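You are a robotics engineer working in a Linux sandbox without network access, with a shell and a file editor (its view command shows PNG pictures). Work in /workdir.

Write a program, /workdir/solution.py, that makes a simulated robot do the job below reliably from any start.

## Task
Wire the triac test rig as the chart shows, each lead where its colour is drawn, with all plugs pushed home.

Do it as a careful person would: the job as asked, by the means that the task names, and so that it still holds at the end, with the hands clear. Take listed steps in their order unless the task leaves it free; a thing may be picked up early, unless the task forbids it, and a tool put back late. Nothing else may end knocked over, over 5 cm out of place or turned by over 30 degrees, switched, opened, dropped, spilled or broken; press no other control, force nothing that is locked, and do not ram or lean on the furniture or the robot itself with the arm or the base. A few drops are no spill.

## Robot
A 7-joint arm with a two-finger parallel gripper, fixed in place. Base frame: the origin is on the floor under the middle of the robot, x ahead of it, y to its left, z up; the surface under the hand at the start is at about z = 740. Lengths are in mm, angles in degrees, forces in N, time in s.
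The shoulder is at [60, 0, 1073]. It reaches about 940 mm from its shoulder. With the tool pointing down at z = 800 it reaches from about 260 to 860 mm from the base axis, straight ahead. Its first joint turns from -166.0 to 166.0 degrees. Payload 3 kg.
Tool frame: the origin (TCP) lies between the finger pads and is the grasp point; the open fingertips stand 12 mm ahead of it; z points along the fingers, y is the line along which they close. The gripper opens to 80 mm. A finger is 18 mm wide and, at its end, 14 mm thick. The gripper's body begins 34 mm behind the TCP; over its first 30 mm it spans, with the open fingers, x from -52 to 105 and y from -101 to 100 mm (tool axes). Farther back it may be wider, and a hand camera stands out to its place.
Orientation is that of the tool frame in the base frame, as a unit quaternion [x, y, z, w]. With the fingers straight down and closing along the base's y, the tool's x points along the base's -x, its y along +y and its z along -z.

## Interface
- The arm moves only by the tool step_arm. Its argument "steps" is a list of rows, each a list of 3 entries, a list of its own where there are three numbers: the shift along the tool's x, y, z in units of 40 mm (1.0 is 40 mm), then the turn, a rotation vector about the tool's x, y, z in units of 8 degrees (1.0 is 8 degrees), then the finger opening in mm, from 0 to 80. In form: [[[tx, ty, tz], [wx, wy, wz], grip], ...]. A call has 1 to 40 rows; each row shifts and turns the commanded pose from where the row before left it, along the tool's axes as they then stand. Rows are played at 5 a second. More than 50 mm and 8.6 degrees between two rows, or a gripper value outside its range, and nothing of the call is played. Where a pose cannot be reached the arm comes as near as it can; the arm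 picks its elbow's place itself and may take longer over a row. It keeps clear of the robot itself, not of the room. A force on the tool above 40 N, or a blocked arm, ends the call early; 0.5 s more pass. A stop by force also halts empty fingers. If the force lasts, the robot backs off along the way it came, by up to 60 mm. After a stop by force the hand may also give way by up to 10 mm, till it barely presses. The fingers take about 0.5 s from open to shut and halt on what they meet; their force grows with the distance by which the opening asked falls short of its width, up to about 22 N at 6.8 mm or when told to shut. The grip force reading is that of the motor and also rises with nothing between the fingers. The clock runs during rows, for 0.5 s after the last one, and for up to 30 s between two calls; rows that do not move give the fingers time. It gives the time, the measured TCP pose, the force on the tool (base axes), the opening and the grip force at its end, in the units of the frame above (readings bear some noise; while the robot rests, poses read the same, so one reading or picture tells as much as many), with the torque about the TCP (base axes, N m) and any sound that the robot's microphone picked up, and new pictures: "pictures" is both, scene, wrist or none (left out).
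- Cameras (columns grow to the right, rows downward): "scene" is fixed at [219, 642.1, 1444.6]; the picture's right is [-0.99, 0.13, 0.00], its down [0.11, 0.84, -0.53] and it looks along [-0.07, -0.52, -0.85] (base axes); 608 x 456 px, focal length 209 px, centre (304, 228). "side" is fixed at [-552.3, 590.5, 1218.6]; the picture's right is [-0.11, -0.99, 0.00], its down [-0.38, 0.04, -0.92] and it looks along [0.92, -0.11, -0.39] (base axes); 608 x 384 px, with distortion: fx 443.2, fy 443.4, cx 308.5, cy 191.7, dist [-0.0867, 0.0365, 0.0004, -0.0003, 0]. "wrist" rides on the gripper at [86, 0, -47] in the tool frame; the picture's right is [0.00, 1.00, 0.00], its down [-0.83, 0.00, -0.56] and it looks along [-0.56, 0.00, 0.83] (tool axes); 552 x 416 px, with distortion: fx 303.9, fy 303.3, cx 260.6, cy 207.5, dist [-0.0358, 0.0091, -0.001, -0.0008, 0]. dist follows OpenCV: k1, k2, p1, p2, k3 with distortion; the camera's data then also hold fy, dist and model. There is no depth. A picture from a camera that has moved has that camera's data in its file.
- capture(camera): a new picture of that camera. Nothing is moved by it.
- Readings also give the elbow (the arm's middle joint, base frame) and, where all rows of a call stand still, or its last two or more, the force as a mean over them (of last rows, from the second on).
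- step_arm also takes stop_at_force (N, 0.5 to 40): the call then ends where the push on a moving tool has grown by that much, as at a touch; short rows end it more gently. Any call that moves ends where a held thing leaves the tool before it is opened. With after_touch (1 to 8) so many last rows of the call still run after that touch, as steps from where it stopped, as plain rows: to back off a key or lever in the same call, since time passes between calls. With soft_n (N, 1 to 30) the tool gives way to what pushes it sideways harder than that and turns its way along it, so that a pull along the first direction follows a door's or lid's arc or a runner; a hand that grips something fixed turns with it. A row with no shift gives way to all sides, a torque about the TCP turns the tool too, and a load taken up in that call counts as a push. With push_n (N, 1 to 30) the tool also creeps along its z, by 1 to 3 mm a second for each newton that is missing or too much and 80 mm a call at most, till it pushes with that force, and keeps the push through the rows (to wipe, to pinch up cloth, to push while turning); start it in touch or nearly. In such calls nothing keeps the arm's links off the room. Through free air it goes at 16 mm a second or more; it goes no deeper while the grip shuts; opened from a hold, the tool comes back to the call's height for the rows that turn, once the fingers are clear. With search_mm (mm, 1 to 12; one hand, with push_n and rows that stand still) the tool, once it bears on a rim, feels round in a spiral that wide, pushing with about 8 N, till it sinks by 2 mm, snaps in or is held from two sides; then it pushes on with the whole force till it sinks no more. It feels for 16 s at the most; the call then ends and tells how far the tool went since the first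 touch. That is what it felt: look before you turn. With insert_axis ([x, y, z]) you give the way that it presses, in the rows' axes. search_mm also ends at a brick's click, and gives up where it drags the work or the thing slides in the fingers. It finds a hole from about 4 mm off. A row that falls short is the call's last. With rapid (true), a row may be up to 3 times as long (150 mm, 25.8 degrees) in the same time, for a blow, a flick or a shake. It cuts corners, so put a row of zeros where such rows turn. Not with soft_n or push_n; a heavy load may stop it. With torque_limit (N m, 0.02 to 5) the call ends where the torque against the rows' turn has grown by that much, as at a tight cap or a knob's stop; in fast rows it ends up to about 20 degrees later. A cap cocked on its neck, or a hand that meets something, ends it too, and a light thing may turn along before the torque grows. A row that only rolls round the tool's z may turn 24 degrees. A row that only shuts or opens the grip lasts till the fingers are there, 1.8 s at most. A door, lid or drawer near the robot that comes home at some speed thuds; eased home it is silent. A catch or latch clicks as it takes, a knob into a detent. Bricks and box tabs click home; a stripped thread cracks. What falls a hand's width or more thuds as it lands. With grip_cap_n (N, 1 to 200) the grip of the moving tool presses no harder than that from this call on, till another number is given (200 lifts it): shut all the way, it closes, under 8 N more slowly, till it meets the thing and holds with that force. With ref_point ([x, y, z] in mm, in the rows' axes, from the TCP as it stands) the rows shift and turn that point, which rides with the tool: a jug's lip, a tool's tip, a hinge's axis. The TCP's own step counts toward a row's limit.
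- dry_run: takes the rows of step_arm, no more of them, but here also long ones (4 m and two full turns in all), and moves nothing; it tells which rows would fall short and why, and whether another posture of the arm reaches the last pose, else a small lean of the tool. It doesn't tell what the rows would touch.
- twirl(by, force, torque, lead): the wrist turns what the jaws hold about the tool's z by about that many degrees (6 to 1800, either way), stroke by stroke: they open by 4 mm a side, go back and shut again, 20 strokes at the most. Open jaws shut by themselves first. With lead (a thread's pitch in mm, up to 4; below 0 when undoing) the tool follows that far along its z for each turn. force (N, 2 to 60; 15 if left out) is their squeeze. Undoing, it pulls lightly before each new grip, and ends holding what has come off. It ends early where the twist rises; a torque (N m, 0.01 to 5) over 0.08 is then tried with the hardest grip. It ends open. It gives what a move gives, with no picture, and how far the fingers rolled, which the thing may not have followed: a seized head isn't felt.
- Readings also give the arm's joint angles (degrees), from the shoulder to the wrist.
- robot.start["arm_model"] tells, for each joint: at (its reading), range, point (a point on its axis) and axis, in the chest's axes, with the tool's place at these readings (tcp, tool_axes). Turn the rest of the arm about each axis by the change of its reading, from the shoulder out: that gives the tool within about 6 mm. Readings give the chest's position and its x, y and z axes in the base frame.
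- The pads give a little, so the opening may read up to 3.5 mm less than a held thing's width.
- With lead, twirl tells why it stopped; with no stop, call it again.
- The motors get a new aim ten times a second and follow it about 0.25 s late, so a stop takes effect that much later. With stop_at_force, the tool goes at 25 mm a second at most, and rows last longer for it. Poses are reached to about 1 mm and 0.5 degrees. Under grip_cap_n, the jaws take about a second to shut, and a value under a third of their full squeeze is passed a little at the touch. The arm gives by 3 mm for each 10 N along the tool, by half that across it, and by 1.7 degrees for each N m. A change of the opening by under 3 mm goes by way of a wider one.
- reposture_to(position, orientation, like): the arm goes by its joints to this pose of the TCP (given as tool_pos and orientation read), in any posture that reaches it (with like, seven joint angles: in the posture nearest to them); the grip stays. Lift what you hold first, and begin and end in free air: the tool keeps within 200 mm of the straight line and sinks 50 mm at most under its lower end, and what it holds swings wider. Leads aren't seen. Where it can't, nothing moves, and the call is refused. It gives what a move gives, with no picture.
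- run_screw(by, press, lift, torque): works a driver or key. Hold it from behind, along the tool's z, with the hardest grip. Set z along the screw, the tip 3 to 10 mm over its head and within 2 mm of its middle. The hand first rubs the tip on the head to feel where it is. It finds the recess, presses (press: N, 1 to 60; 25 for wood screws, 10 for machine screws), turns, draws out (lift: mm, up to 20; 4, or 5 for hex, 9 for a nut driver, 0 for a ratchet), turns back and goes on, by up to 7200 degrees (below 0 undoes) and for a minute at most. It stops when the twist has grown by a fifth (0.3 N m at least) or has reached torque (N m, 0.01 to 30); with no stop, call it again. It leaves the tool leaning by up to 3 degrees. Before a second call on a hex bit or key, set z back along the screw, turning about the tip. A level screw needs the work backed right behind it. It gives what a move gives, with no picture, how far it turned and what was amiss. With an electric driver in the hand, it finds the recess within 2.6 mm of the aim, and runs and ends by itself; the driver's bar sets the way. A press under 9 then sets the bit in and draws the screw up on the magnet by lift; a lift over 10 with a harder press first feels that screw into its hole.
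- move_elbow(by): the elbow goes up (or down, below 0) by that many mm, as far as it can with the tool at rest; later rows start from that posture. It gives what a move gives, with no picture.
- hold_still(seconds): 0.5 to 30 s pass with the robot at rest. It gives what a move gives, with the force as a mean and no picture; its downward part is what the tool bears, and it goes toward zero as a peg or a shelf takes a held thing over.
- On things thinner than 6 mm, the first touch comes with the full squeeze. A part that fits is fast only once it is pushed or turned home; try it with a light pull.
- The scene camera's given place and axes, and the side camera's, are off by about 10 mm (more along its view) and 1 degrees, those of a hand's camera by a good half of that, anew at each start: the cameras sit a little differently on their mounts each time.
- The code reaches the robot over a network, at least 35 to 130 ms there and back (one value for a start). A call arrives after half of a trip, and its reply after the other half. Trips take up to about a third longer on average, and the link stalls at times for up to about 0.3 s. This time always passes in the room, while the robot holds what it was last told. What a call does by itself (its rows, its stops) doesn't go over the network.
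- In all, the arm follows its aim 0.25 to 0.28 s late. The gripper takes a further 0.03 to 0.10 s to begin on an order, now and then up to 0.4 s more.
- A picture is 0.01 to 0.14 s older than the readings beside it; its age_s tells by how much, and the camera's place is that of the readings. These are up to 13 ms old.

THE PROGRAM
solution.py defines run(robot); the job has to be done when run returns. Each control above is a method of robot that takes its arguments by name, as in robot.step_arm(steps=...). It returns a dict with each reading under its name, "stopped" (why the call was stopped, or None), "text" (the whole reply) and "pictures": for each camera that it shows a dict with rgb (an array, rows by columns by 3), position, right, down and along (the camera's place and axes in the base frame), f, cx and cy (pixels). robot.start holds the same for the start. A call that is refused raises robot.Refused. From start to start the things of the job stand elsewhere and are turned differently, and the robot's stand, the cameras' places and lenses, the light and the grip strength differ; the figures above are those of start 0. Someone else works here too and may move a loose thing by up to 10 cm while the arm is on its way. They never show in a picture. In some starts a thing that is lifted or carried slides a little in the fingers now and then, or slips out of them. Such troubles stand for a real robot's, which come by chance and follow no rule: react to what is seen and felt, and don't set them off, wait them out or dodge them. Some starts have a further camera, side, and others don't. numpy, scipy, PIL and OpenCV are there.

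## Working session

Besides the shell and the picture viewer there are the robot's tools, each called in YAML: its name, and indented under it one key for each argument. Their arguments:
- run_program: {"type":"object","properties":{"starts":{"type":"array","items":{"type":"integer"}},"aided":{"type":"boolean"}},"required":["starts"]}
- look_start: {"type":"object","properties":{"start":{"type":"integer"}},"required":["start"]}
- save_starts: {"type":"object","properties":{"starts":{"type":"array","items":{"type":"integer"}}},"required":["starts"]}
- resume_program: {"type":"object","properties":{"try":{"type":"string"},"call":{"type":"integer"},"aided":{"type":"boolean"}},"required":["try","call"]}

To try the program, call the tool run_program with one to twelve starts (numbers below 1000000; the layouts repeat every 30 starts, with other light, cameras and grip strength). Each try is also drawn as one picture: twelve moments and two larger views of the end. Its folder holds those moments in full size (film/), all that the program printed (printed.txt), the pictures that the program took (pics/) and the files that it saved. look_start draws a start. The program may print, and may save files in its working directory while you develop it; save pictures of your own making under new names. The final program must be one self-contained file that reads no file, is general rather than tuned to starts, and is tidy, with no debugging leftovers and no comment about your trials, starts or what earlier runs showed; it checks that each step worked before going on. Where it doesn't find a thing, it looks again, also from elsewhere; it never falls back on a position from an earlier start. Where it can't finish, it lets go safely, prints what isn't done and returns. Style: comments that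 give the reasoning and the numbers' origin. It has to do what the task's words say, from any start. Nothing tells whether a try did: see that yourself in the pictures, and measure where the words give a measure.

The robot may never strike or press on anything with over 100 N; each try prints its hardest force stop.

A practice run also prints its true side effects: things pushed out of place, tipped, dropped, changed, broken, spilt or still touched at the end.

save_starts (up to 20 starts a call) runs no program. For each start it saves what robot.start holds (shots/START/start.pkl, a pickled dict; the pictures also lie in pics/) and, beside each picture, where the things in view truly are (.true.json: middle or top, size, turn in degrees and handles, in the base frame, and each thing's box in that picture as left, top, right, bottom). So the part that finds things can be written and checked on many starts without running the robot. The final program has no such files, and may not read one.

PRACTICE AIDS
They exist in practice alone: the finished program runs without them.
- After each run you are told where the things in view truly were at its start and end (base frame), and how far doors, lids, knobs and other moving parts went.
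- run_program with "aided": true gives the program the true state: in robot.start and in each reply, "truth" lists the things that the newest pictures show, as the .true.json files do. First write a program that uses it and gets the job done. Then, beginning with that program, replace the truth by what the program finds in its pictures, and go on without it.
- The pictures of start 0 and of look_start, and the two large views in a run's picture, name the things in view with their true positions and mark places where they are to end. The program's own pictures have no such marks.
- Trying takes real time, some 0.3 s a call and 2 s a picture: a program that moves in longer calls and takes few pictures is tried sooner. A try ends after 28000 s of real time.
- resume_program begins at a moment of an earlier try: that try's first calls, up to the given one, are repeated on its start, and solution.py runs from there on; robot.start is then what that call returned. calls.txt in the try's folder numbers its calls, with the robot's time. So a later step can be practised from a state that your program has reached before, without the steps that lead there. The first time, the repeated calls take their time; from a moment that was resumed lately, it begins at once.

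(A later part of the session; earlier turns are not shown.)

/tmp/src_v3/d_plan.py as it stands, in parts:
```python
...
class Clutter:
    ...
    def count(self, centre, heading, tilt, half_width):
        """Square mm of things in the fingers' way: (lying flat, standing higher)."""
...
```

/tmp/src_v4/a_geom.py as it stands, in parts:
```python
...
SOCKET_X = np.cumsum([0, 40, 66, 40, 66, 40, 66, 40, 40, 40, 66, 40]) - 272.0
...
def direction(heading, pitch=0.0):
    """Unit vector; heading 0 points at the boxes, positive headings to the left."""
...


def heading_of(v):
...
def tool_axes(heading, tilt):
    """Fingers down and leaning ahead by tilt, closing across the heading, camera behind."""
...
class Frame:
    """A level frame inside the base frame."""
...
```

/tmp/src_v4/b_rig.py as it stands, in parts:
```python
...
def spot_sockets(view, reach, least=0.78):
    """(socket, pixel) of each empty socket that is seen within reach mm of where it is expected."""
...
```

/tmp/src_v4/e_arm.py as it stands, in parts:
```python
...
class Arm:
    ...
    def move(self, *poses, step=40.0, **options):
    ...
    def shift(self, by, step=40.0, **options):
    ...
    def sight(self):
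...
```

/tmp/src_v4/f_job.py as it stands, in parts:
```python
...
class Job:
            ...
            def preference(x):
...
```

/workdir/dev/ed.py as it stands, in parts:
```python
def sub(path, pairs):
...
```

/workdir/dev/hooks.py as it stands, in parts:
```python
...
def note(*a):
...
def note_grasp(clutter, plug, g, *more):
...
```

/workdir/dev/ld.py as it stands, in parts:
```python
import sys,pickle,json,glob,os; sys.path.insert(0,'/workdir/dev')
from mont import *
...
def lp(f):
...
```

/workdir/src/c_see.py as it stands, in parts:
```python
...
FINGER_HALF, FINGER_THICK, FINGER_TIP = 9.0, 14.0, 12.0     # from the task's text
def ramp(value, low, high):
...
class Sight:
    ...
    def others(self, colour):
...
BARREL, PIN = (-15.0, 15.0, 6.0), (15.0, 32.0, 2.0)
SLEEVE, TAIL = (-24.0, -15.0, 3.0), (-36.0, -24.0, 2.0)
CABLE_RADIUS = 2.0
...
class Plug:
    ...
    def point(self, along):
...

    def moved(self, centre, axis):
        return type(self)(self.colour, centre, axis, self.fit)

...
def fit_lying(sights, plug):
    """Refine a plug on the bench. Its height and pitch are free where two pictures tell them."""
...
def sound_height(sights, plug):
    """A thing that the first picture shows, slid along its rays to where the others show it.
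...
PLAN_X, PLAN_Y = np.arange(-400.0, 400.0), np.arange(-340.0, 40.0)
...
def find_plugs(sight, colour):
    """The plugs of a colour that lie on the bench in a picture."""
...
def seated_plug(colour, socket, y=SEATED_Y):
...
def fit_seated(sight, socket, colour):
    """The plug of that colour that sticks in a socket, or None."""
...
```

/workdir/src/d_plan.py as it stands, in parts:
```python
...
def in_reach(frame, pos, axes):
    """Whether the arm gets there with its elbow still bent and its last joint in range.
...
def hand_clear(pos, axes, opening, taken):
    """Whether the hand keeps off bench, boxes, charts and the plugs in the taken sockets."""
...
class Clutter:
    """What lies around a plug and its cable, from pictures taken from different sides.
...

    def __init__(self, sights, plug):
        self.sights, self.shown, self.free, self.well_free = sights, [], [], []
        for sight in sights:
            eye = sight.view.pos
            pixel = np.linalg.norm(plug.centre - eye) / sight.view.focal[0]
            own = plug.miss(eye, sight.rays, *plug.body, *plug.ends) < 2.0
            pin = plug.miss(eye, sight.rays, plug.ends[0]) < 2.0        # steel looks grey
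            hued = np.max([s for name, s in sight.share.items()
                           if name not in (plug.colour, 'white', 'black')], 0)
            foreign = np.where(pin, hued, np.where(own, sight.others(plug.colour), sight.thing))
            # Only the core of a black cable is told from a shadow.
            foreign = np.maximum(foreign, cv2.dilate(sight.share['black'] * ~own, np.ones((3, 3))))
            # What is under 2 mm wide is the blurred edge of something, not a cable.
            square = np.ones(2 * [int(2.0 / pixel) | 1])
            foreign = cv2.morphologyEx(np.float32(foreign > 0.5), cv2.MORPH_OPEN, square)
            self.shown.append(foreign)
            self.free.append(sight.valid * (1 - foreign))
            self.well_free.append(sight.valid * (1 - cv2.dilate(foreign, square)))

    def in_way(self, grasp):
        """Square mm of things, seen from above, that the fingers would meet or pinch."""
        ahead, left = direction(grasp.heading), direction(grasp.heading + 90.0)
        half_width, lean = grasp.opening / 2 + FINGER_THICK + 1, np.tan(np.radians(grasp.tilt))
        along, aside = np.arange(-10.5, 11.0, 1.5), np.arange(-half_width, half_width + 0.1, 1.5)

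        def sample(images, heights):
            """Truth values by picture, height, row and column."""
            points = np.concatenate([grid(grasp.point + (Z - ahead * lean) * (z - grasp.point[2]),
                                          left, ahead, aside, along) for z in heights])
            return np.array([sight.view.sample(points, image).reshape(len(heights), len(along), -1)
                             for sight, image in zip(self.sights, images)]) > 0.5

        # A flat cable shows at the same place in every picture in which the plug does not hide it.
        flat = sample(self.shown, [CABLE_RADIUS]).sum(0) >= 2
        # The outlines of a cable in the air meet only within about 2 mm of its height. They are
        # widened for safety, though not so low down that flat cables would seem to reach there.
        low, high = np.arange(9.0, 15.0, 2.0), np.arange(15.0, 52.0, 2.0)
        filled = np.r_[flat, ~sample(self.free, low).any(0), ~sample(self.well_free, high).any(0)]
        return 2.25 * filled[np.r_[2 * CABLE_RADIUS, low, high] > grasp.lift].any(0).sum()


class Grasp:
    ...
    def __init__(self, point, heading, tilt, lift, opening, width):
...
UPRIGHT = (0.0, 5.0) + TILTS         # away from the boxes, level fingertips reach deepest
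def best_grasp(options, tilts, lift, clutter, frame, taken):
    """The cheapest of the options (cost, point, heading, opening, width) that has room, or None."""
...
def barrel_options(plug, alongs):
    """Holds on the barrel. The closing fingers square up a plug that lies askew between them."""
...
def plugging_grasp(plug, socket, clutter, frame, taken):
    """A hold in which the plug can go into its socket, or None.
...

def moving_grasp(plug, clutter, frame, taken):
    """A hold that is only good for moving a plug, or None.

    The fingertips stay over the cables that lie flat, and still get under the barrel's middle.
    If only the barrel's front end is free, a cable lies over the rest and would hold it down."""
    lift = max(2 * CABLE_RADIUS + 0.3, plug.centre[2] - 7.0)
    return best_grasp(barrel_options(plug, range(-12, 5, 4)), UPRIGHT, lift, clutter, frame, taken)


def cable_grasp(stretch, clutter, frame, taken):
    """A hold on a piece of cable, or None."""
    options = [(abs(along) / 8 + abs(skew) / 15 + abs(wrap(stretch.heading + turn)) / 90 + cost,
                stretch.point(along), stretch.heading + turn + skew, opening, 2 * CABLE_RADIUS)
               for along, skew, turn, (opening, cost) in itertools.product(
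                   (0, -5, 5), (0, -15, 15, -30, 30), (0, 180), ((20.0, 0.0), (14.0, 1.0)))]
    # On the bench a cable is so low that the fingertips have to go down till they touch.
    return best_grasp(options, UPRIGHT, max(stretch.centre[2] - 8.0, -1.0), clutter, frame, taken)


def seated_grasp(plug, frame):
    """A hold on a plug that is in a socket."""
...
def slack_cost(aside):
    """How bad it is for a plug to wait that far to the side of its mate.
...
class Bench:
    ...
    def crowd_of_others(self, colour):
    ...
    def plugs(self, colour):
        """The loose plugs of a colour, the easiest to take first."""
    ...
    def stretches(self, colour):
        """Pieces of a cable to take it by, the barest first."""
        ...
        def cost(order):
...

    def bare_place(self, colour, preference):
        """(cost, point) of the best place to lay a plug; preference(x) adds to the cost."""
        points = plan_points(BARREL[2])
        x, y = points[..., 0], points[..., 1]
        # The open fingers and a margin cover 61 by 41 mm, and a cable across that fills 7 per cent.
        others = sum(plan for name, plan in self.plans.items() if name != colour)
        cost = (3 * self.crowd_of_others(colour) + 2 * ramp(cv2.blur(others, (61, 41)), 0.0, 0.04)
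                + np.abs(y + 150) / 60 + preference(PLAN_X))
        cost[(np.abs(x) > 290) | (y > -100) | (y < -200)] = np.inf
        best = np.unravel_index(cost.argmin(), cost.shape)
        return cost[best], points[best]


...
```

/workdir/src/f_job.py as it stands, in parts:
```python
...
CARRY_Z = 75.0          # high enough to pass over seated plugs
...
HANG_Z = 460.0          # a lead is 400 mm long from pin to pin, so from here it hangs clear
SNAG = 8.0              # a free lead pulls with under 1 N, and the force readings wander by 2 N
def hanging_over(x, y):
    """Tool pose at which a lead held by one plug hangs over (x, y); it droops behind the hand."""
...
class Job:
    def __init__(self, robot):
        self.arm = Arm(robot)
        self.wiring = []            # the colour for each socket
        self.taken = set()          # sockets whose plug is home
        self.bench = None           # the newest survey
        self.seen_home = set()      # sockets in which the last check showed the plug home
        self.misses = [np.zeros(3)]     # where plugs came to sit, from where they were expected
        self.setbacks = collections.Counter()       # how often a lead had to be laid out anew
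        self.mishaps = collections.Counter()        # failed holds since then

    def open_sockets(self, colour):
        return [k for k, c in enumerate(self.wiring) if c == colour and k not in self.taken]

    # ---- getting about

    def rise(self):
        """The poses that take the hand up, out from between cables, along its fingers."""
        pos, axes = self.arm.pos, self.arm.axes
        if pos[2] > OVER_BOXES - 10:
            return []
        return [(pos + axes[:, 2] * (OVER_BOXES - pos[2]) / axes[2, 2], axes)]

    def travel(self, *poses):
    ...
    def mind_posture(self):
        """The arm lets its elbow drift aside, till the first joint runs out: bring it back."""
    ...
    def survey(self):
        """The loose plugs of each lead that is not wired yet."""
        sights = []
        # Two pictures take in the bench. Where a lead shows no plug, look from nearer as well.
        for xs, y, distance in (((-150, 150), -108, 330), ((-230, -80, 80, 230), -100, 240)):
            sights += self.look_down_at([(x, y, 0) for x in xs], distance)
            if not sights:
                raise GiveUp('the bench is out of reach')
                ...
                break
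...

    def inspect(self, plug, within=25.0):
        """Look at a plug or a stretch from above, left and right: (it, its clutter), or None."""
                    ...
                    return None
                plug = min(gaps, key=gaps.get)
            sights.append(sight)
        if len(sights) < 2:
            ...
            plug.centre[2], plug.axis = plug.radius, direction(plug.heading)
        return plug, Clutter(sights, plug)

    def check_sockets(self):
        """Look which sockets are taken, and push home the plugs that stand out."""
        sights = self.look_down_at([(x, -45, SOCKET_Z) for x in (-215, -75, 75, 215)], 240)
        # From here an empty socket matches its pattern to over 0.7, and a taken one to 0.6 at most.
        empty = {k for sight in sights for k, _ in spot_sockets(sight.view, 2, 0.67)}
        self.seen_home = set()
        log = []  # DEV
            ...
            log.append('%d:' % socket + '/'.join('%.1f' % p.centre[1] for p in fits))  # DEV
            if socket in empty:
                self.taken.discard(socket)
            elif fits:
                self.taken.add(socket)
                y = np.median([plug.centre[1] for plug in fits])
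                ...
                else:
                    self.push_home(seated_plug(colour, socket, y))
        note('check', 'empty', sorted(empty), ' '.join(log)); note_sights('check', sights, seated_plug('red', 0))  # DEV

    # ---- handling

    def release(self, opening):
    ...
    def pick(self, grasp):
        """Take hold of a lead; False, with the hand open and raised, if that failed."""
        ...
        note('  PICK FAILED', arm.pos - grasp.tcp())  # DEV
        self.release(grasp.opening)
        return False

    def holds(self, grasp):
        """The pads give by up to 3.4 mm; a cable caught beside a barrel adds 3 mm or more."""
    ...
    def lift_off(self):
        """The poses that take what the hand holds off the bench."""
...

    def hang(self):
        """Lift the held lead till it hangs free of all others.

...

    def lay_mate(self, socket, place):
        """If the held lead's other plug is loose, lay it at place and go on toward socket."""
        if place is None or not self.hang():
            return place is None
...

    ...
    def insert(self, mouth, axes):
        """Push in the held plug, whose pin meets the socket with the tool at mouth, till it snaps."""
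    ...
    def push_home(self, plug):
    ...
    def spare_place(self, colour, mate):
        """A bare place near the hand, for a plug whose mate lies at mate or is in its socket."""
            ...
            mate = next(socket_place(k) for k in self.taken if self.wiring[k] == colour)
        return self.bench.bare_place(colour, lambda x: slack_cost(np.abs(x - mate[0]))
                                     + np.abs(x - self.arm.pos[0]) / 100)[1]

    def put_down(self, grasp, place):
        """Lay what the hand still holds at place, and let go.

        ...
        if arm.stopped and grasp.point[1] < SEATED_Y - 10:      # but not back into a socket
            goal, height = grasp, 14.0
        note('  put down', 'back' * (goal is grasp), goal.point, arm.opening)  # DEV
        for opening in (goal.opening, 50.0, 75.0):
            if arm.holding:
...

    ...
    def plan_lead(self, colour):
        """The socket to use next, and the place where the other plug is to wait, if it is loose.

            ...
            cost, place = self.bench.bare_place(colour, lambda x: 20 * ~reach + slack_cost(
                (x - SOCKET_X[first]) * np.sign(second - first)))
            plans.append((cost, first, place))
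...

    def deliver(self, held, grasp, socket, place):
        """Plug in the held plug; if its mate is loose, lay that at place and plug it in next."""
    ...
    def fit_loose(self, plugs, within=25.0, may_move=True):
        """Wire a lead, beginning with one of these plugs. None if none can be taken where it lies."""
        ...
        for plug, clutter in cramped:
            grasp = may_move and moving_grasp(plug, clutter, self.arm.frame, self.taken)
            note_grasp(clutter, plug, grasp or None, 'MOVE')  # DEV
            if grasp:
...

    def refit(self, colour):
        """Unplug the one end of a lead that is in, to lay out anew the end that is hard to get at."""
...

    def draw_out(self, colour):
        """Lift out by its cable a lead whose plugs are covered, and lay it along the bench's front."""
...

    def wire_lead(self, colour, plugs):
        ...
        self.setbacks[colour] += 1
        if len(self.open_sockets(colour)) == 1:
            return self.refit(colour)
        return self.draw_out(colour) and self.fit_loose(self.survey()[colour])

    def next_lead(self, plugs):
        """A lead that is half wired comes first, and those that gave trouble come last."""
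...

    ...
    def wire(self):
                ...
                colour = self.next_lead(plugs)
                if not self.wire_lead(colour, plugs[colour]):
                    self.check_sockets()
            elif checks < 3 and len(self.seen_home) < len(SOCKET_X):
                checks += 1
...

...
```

View /tmp/m.png

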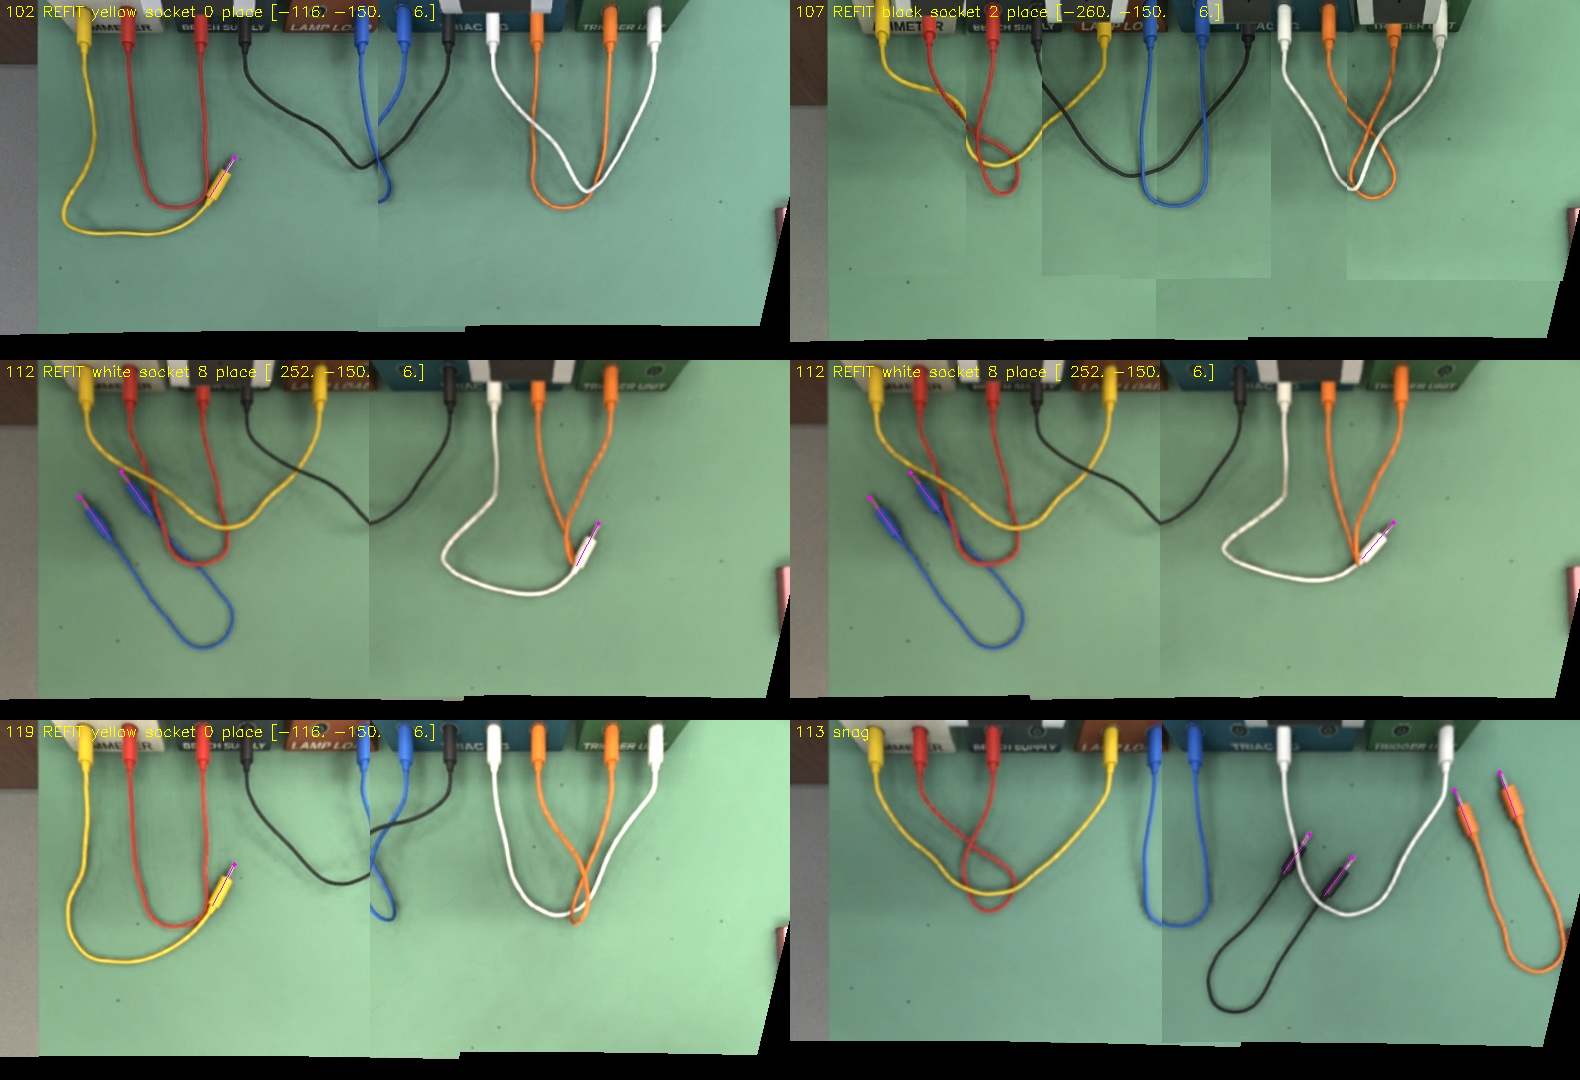

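```bash
cd /workdir && cat > /tmp/t5.py <<'E'
import sys,re; sys.path.insert(0,'dev')
from ld import *
R=[]
for f in sorted(glob.glob('runs/01[6-9]_*/note.txt')):
    L=[l for l in open(f) if 'pic ' not in l and 'posture' not in l and '   ->' not in l]
    for i,l in enumerate(L):
        m=re.search(r'socket (\d+) place \[(.*?)\]',l)
        if m:
            k=int(m.group(1)); p=np.array(m.group(2).split(),float)
            for j in range(i+1,min(i+9,len(L))):
                if 'put down' in L[j] or 'FAILED' in L[j] or 'survey' in L[j]: break
                s=re.search(r'seen Plug \w+ \[(.*?)\] (\S+)',L[j])
                if s:
                    q=np.array(s.group(1).split(),float); sg=np.sign(p[0]-SOCKET_X[k])
                    R.append((abs(p[0]-SOCKET_X[k]),p[1],(q[0]-p[0])*sg,q[1]-p[1],-float(s.group(2))*sg,'MOVE' in L[j+1])); break
R=np.array(R); print(len(R))
for a,b in ((0,85),(85,105),(105,115),(115,135),(135,160),(160,200)):
    r=R[(R[:,0]>=a)&(R[:,0]<b)]
    if len(r): print(a,b,len(r),'y',r[:,1].mean().round(),'dx',np.percentile(r[:,2],[10,50,90]).round(),'dy',np.percentile(r[:,3],[10,50,90]).round(),'head',np.percentile(r[:,4],[10,50,90]).round(),'move',r[:,5].sum())
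E
python /tmp/t5.py; cat > /tmp/t6.py <<'E'
import sys,re,collections; sys.path.insert(0,'dev')
from ld import *
W='yellow red red black yellow blue blue black white orange orange white'.split()
C=collections.Counter()
for f in sorted(glob.glob('runs/01[79]_*/d*_check.pkl'))[int(sys.argv[1])::2]:
    if '116' in f and int(f.split('/d')[-1].split('_')[0])>24: continue
    S,_,d=lp(f)
    E=collections.Counter(k for s in S for k,_ in spot_sockets(s.view,2,0.67))
    for k,c in enumerate(W):
        n=sum(fit_seated(s,k,c) is not None for s in S); C[E[k],n]+=1
        if (E[k] and n) or not (E[k] or n): print(f,k,E[k],n,flush=True)
print(sorted(C.items()))
E
(OMP_NUM_THREADS=1 timeout 500 python /tmp/t6.py 0 > /tmp/o0 & OMP_NUM_THREADS=1 timeout 500 python /tmp/t6.py 1 > /tmp/o1; wait); cat /tmp/o0 /tmp/o1
```

```text
214
0 85 2 y -150.0 dx [ 0. 12. 23.] dy [-16. -13. -10.] head [23. 49. 75.] move 1.0
85 105 14 y -150.0 dx [-36. -21.  11.] dy [-10.  -2.   6.] head [ 12.  59. 112.] move 1.0
105 115 81 y -150.0 dx [-32.  -9.  13.] dy [-13.  -5.   5.] head [ 23.  53. 105.] move 2.0
115 135 29 y -148.0 dx [-39. -16.  32.] dy [-13.  -2.  22.] head [20. 51. 83.] move 6.0
135 160 63 y -149.0 dx [-292.  -24.   17.] dy [-20.  -3.  83.] head [-93.  49.  73.] move 8.0
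160 200 25 y -153.0 dx [-38.  -9.  10.] dy [-18.  -3.   6.] head [13. 57. 74.] move 2.0
runs/017_start87/d34_check.pkl 3 1 3
runs/019_start107/d33_check.pkl 3 1 3
[((0, 1), 3), ((0, 2), 192), ((0, 3), 133), ((0, 4), 13), ((1, 0), 13), ((1, 3), 2), ((2, 0), 42), ((3, 0), 50), ((4, 0), 8)]
runs/017_start87/d36_check.pkl 3 1 3
[((0, 1), 2), ((0, 2), 191), ((0, 3), 134), ((0, 4), 10), ((1, 0), 2), ((1, 3), 1), ((2, 0), 41), ((3, 0), 57), ((4, 0), 6)]
```

```bash
cd /workdir && cp -r src /tmp/src_v5 && cat > /tmp/e3.py <<'E'
import sys; sys.path.insert(0,'/workdir/dev')
from ed import sub
sub('/workdir/src/c_see.py', [
('''    def moved(self, centre, axis):
''', '''    def gap(self, point):
        """How far a point is from the plug and the straight piece of cable behind it."""
        along = np.clip((point - self.centre) @ self.axis, TAIL[0] - 15.0, PIN[1])
        return np.linalg.norm(point - self.point(along))

    def moved(self, centre, axis):
'''),
])
sub('/workdir/src/d_plan.py', [
('''    def __init__(self, sights, plug):
        self.sights, self.shown, self.free, self.well_free = sights, [], [], []
''', '''    def __init__(self, sights, plug, mates):
        self.sights, self.mates = sights, mates
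        self.shown, self.free, self.well_free = [], [], []
'''),
('''would meet or pinch."""
''', '''would meet or pinch."""
        # The lead's other plug may lie across this one, where its colour does not give it away.
        if any(mate.gap(grasp.point) < FINGER_HALF + 3.0 for mate in self.mates):
            return np.inf
'''),
(('def moving_grasp(', 'def cable_grasp('), '''def moving_grasp(plug, clutter, frame, taken, on_top):
    """A hold that is only good for moving a plug, or None.

    The fingertips stay over the cables that lie flat, and still get under the barrel's middle.
    Where only the barrel's front end is free, a cable holds down the rest unless it lies on top."""
    lift = max(2 * CABLE_RADIUS + 0.3, plug.centre[2] - 7.0)
    options = barrel_options(plug, range(-12, 13 if on_top else 5, 4))
    return best_grasp(options, UPRIGHT, lift, clutter, frame, taken)


'''),
('''    def bare_place(self, colour, preference):
        """(cost, point) of the best place to lay a plug; preference(x) adds to the cost."""
''', '''    def bare_place(self, colour, preference, shun):
        """(cost, point) of the best place to lay a plug.

        preference(x) adds to the cost, and so does being near one of the points in shun."""
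'''),
('''        cost[(np.abs(x) > 290)''', '''        for point in shun:
            cost += ramp(np.linalg.norm(points - point, axis=-1), 70.0, 40.0)
        cost[(np.abs(x) > 290)'''),
])
sub('/workdir/src/f_job.py', [
('''        self.mishaps = collections.Counter()        # failed holds since then
''', '''        self.failures = []          # where holds have failed since the last lead was finished
'''),
('''    # ---- getting about
''', '''    def half_wired(self, colour):
        return len(self.open_sockets(colour)) == 1

    def hopeless(self, plug):
        """A hold may fail once by chance; after that, another is tried."""
        return sum(np.linalg.norm(plug.centre - point) < 20.0 for point in self.failures) > 1

    # ---- getting about
'''),
('''        sights = []
        self.mind_posture()
''', '''        sights, mates = [], []
        self.mind_posture()
'''),
('''                plug = min(gaps, key=gaps.get)
''', '''                plug, *others = sorted(gaps, key=gaps.get)
                mates = others if find is find_plugs else []
'''),
("Clutter(sights, plug)", "Clutter(sights, plug, mates)"),
('''        # From here an empty socket matches its pattern to over 0.7, and a taken one to 0.6 at most.
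        empty = {k for sight in sights for k, _ in spot_sockets(sight.view, 2, 0.67)}
''', '''        # From here an empty socket matches its pattern to over 0.7. Seen end on, a black plug
        # can match as well, so the pictures vote.
        empty = [k for sight in sights for k, _ in spot_sockets(sight.view, 2, 0.67)]
'''),
('''            if socket in empty:
                self.taken.discard(socket)
            elif fits:
''', '''            if len(fits) > empty.count(socket):
'''),
('''                    self.push_home(seated_plug(colour, socket, y))
''', '''                    self.push_home(seated_plug(colour, socket, y))
            elif socket in empty:
                self.taken.discard(socket)
'''),
("sorted(empty)", "sorted(set(empty))"),
('''        self.release(grasp.opening)
        return False

    def holds(''', '''        self.failures.append(grasp.point)
        self.release(grasp.opening)
        return False

    def holds('''),
(('    def hang(self):', '    def lay_mate('), '''    def draw_ahead(self):
        """The poses that take the held plug off the bench toward its pin, short of the boxes.

        Its cable then slides out under one that lies across it, instead of lifting that."""
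        arm = self.arm
        ahead, spot = direction(heading_of(-arm.axes[:, 0])), arm.pos * [1, 1, 0]
        for reach in (80.0, 60.0, 40.0, 20.0):
            pos = spot + reach * ahead + (CARRY_Z + 15.0) * Z
            if (-260.0 < pos[1] < -55.0 and in_reach(arm.frame, pos, arm.axes)
                    and hand_clear(pos, arm.axes, arm.opening, self.taken)):
                return [(spot + max(arm.pos[2], 45.0) * Z, arm.axes), (pos, arm.axes)]
        return self.lift_off()

    def hang(self, lift):
        """Lift the held lead, by way of these poses, till it hangs free of all others.

        Leads may lie woven through each other, and plugged in like that they would stay linked."""
        arm = self.arm
        start = lift[-1][0] if lift else arm.pos
        x = np.clip(start[0], -270, 270)
        top = next((pose for pose in (hanging_over(x * k, -140.0) for k in np.linspace(1, 0, 20))
                    if in_reach(arm.frame, *pose)), hanging_over(0.0, -200.0))
        half_way = (start + top[0]) / 2, tool_axes(0, 12)
        return arm.move(*lift, half_way, top, step=20.0, stop_at_force=SNAG)

'''),
("if place is None or not self.hang():", "if place is None or not self.hang(self.draw_ahead()):"),
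('''        return self.bench.bare_place(colour, lambda x: slack_cost(np.abs(x - mate[0]))
                                     + np.abs(x - self.arm.pos[0]) / 100)[1]
''', '''        return self.bench.bare_place(colour, lambda x: slack_cost(np.abs(x - mate[0]))
                                     + np.abs(x - self.arm.pos[0]) / 100, self.failures)[1]
'''),
('''            goal, height = grasp, 14.0
''', '''            goal, height = grasp, 14.0
            self.failures += [grasp.point] * (2 if arm.holding else 1)      # a snag is no chance
'''),
("(x - SOCKET_X[first]) * np.sign(second - first)))", "(x - SOCKET_X[first]) * np.sign(second - first)), self.failures)"),
('''            grasp = may_move and moving_grasp(plug, clutter, self.arm.frame, self.taken)
''', '''            grasp = may_move and moving_grasp(plug, clutter, self.arm.frame, self.taken,
                                              on_top=self.half_wired(plug.colour))
'''),
(('    def refit(self', '    def draw_out('), '''    def unplug(self, colour):
        """Pull out the one plug of a lead that is in: (it in the tool frame, the hold), or None."""
        socket = next(k for k in self.taken if self.wiring[k] == colour)
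        note('REFIT', colour)  # DEV
        plug = seated_plug(colour, socket)
        grasp = seated_grasp(plug, self.arm.frame)
        if not self.pick(grasp):
            return None
        held = self.held(plug, grasp)
        if not (self.arm.shift(-35.0 * Y, step=3.0) and self.holds(grasp)):
            self.release(grasp.opening)
            return None
        self.taken.remove(socket)
        return held, grasp

'''),
(('    def draw_out(', '    def next_lead('), '''    def pick_cable(self, colour):
        """Take a lead by its cable, trying the four barest stretches: the hold, or None."""
        tried = []
        for stretch in self.bench.stretches(colour):
            if (len(tried) < 4 and not self.hopeless(stretch)
                    and all(np.linalg.norm(stretch.centre - point) > 25.0 for point in tried)):
                tried.append(stretch.centre)
                seen = self.inspect(stretch)
                grasp = seen and cable_grasp(*seen, self.arm.frame, self.taken)
                if seen: note_grasp(seen[1], seen[0], grasp)  # DEV
                if grasp and self.pick(grasp):
                    return grasp
        return None

    def draw_out(self, colour, grasp):
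        """Draw out a lead that is held by its cable; if it is loose, lay it along the bench's front."""
        if self.half_wired(colour):
            self.put_down(grasp, self.spare_place(colour, None))
            return
        # Wired leads reach to y = -180 and the bench ends at -288. Laid from left to right, the
        # plugs point to the left, which is the way that the last joint turns farther.
        crowd = self.bench.crowd_of_others(colour)[(PLAN_Y > -245) & (PLAN_Y < -195)].mean(0)
        left = min(range(-260, -39, 20), key=lambda x: crowd[(PLAN_X > x) & (PLAN_X < x + 230)].sum())
        axes = tool_axes(0, 10)
        if self.hang(self.lift_off()):
            self.arm.move((np.array([left, -205.0, HANG_Z - 20]), axes),
                          (np.array([left + 280.0, -220.0, CARRY_Z]), axes), step=15.0)
        self.put_down(grasp, np.array([left + 310.0, -225.0, CABLE_RADIUS]))

    def wire_lead(self, colour, plugs):
        """One attempt at a lead: by a plug or, where none can be taken, by laying it out anew."""
        done = self.fit_loose([plug for plug in plugs if not self.hopeless(plug)])
        if done is not None:
            return done
        self.setbacks[colour] += 1
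        if self.half_wired(colour):
            self.failures += [plug.centre for plug in plugs]    # so that it is not laid there again
            hold = self.unplug(colour)
            if hold:
                return self.deliver(*hold, *self.plan_lead(colour))
        note('DRAW OUT', colour)  # DEV
        grasp = self.pick_cable(colour)
        if grasp is None:
            self.failures.clear()       # nothing else is left, so try those holds again
            return False
        self.draw_out(colour, grasp)
        return self.fit_loose([plug for plug in self.survey()[colour] if not self.hopeless(plug)])

'''),
('''            if len(self.open_sockets(colour)) == 1:
                return colour
''', '''            if self.half_wired(colour):
                return colour
'''),
('''                if not self.wire_lead(colour, plugs[colour]):
                    self.check_sockets()
''', '''                if self.wire_lead(colour, plugs[colour]):
                    self.failures.clear()
                else:
                    self.check_sockets()
'''),
])
E
python /tmp/e3.py && python dev/build.py && python dev/chk.py && cat > /tmp/t4.py <<'E'
import sys; sys.path.insert(0,'dev')
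from ld import *
fr=Frame([364.,626.,740.],-45)
for n in (12,17):
    S,p,d=lp(f'runs/019_start116/d{n}_grasp.pkl'); P=find_plugs(S[0],'white')
    for q in P:
        f=max((fit_lying(S,s) for s in (q,sound_height(S,q))),key=lambda a:a.fit)
        c=Clutter(S,f,[m for m in P if m is not q])
        for g in (plugging_grasp(f,8,c,fr,set()),moving_grasp(f,c,fr,set(),False)):
            print(n,f.centre,round(f.heading),round(float(f.fit),2),g and (round((g.point-f.centre)@f.axis),round(g.heading-f.heading),g.lift))
E
python /tmp/t4.py
```

```text
1626 lines
undefined set()
attrs {'argmin', '__dict__', 'shape', 'min'}
unused {'run', 'time'}
12 [ -77.15 -112.21   10.07] -66 0.6 None
12 [ -77.15 -112.21   10.07] -66 0.6 None
12 [ -93.82 -114.69    6.6 ] -26 0.72 None
12 [ -93.82 -114.69    6.6 ] -26 0.72 None
17 [149.23 -75.76   9.34] -37 0.65 None
17 [149.23 -75.76   9.34] -37 0.65 None
17 [133.64 -86.87   6.52] 3 0.74 None
17 [133.64 -86.87   6.52] 3 0.74 None
```

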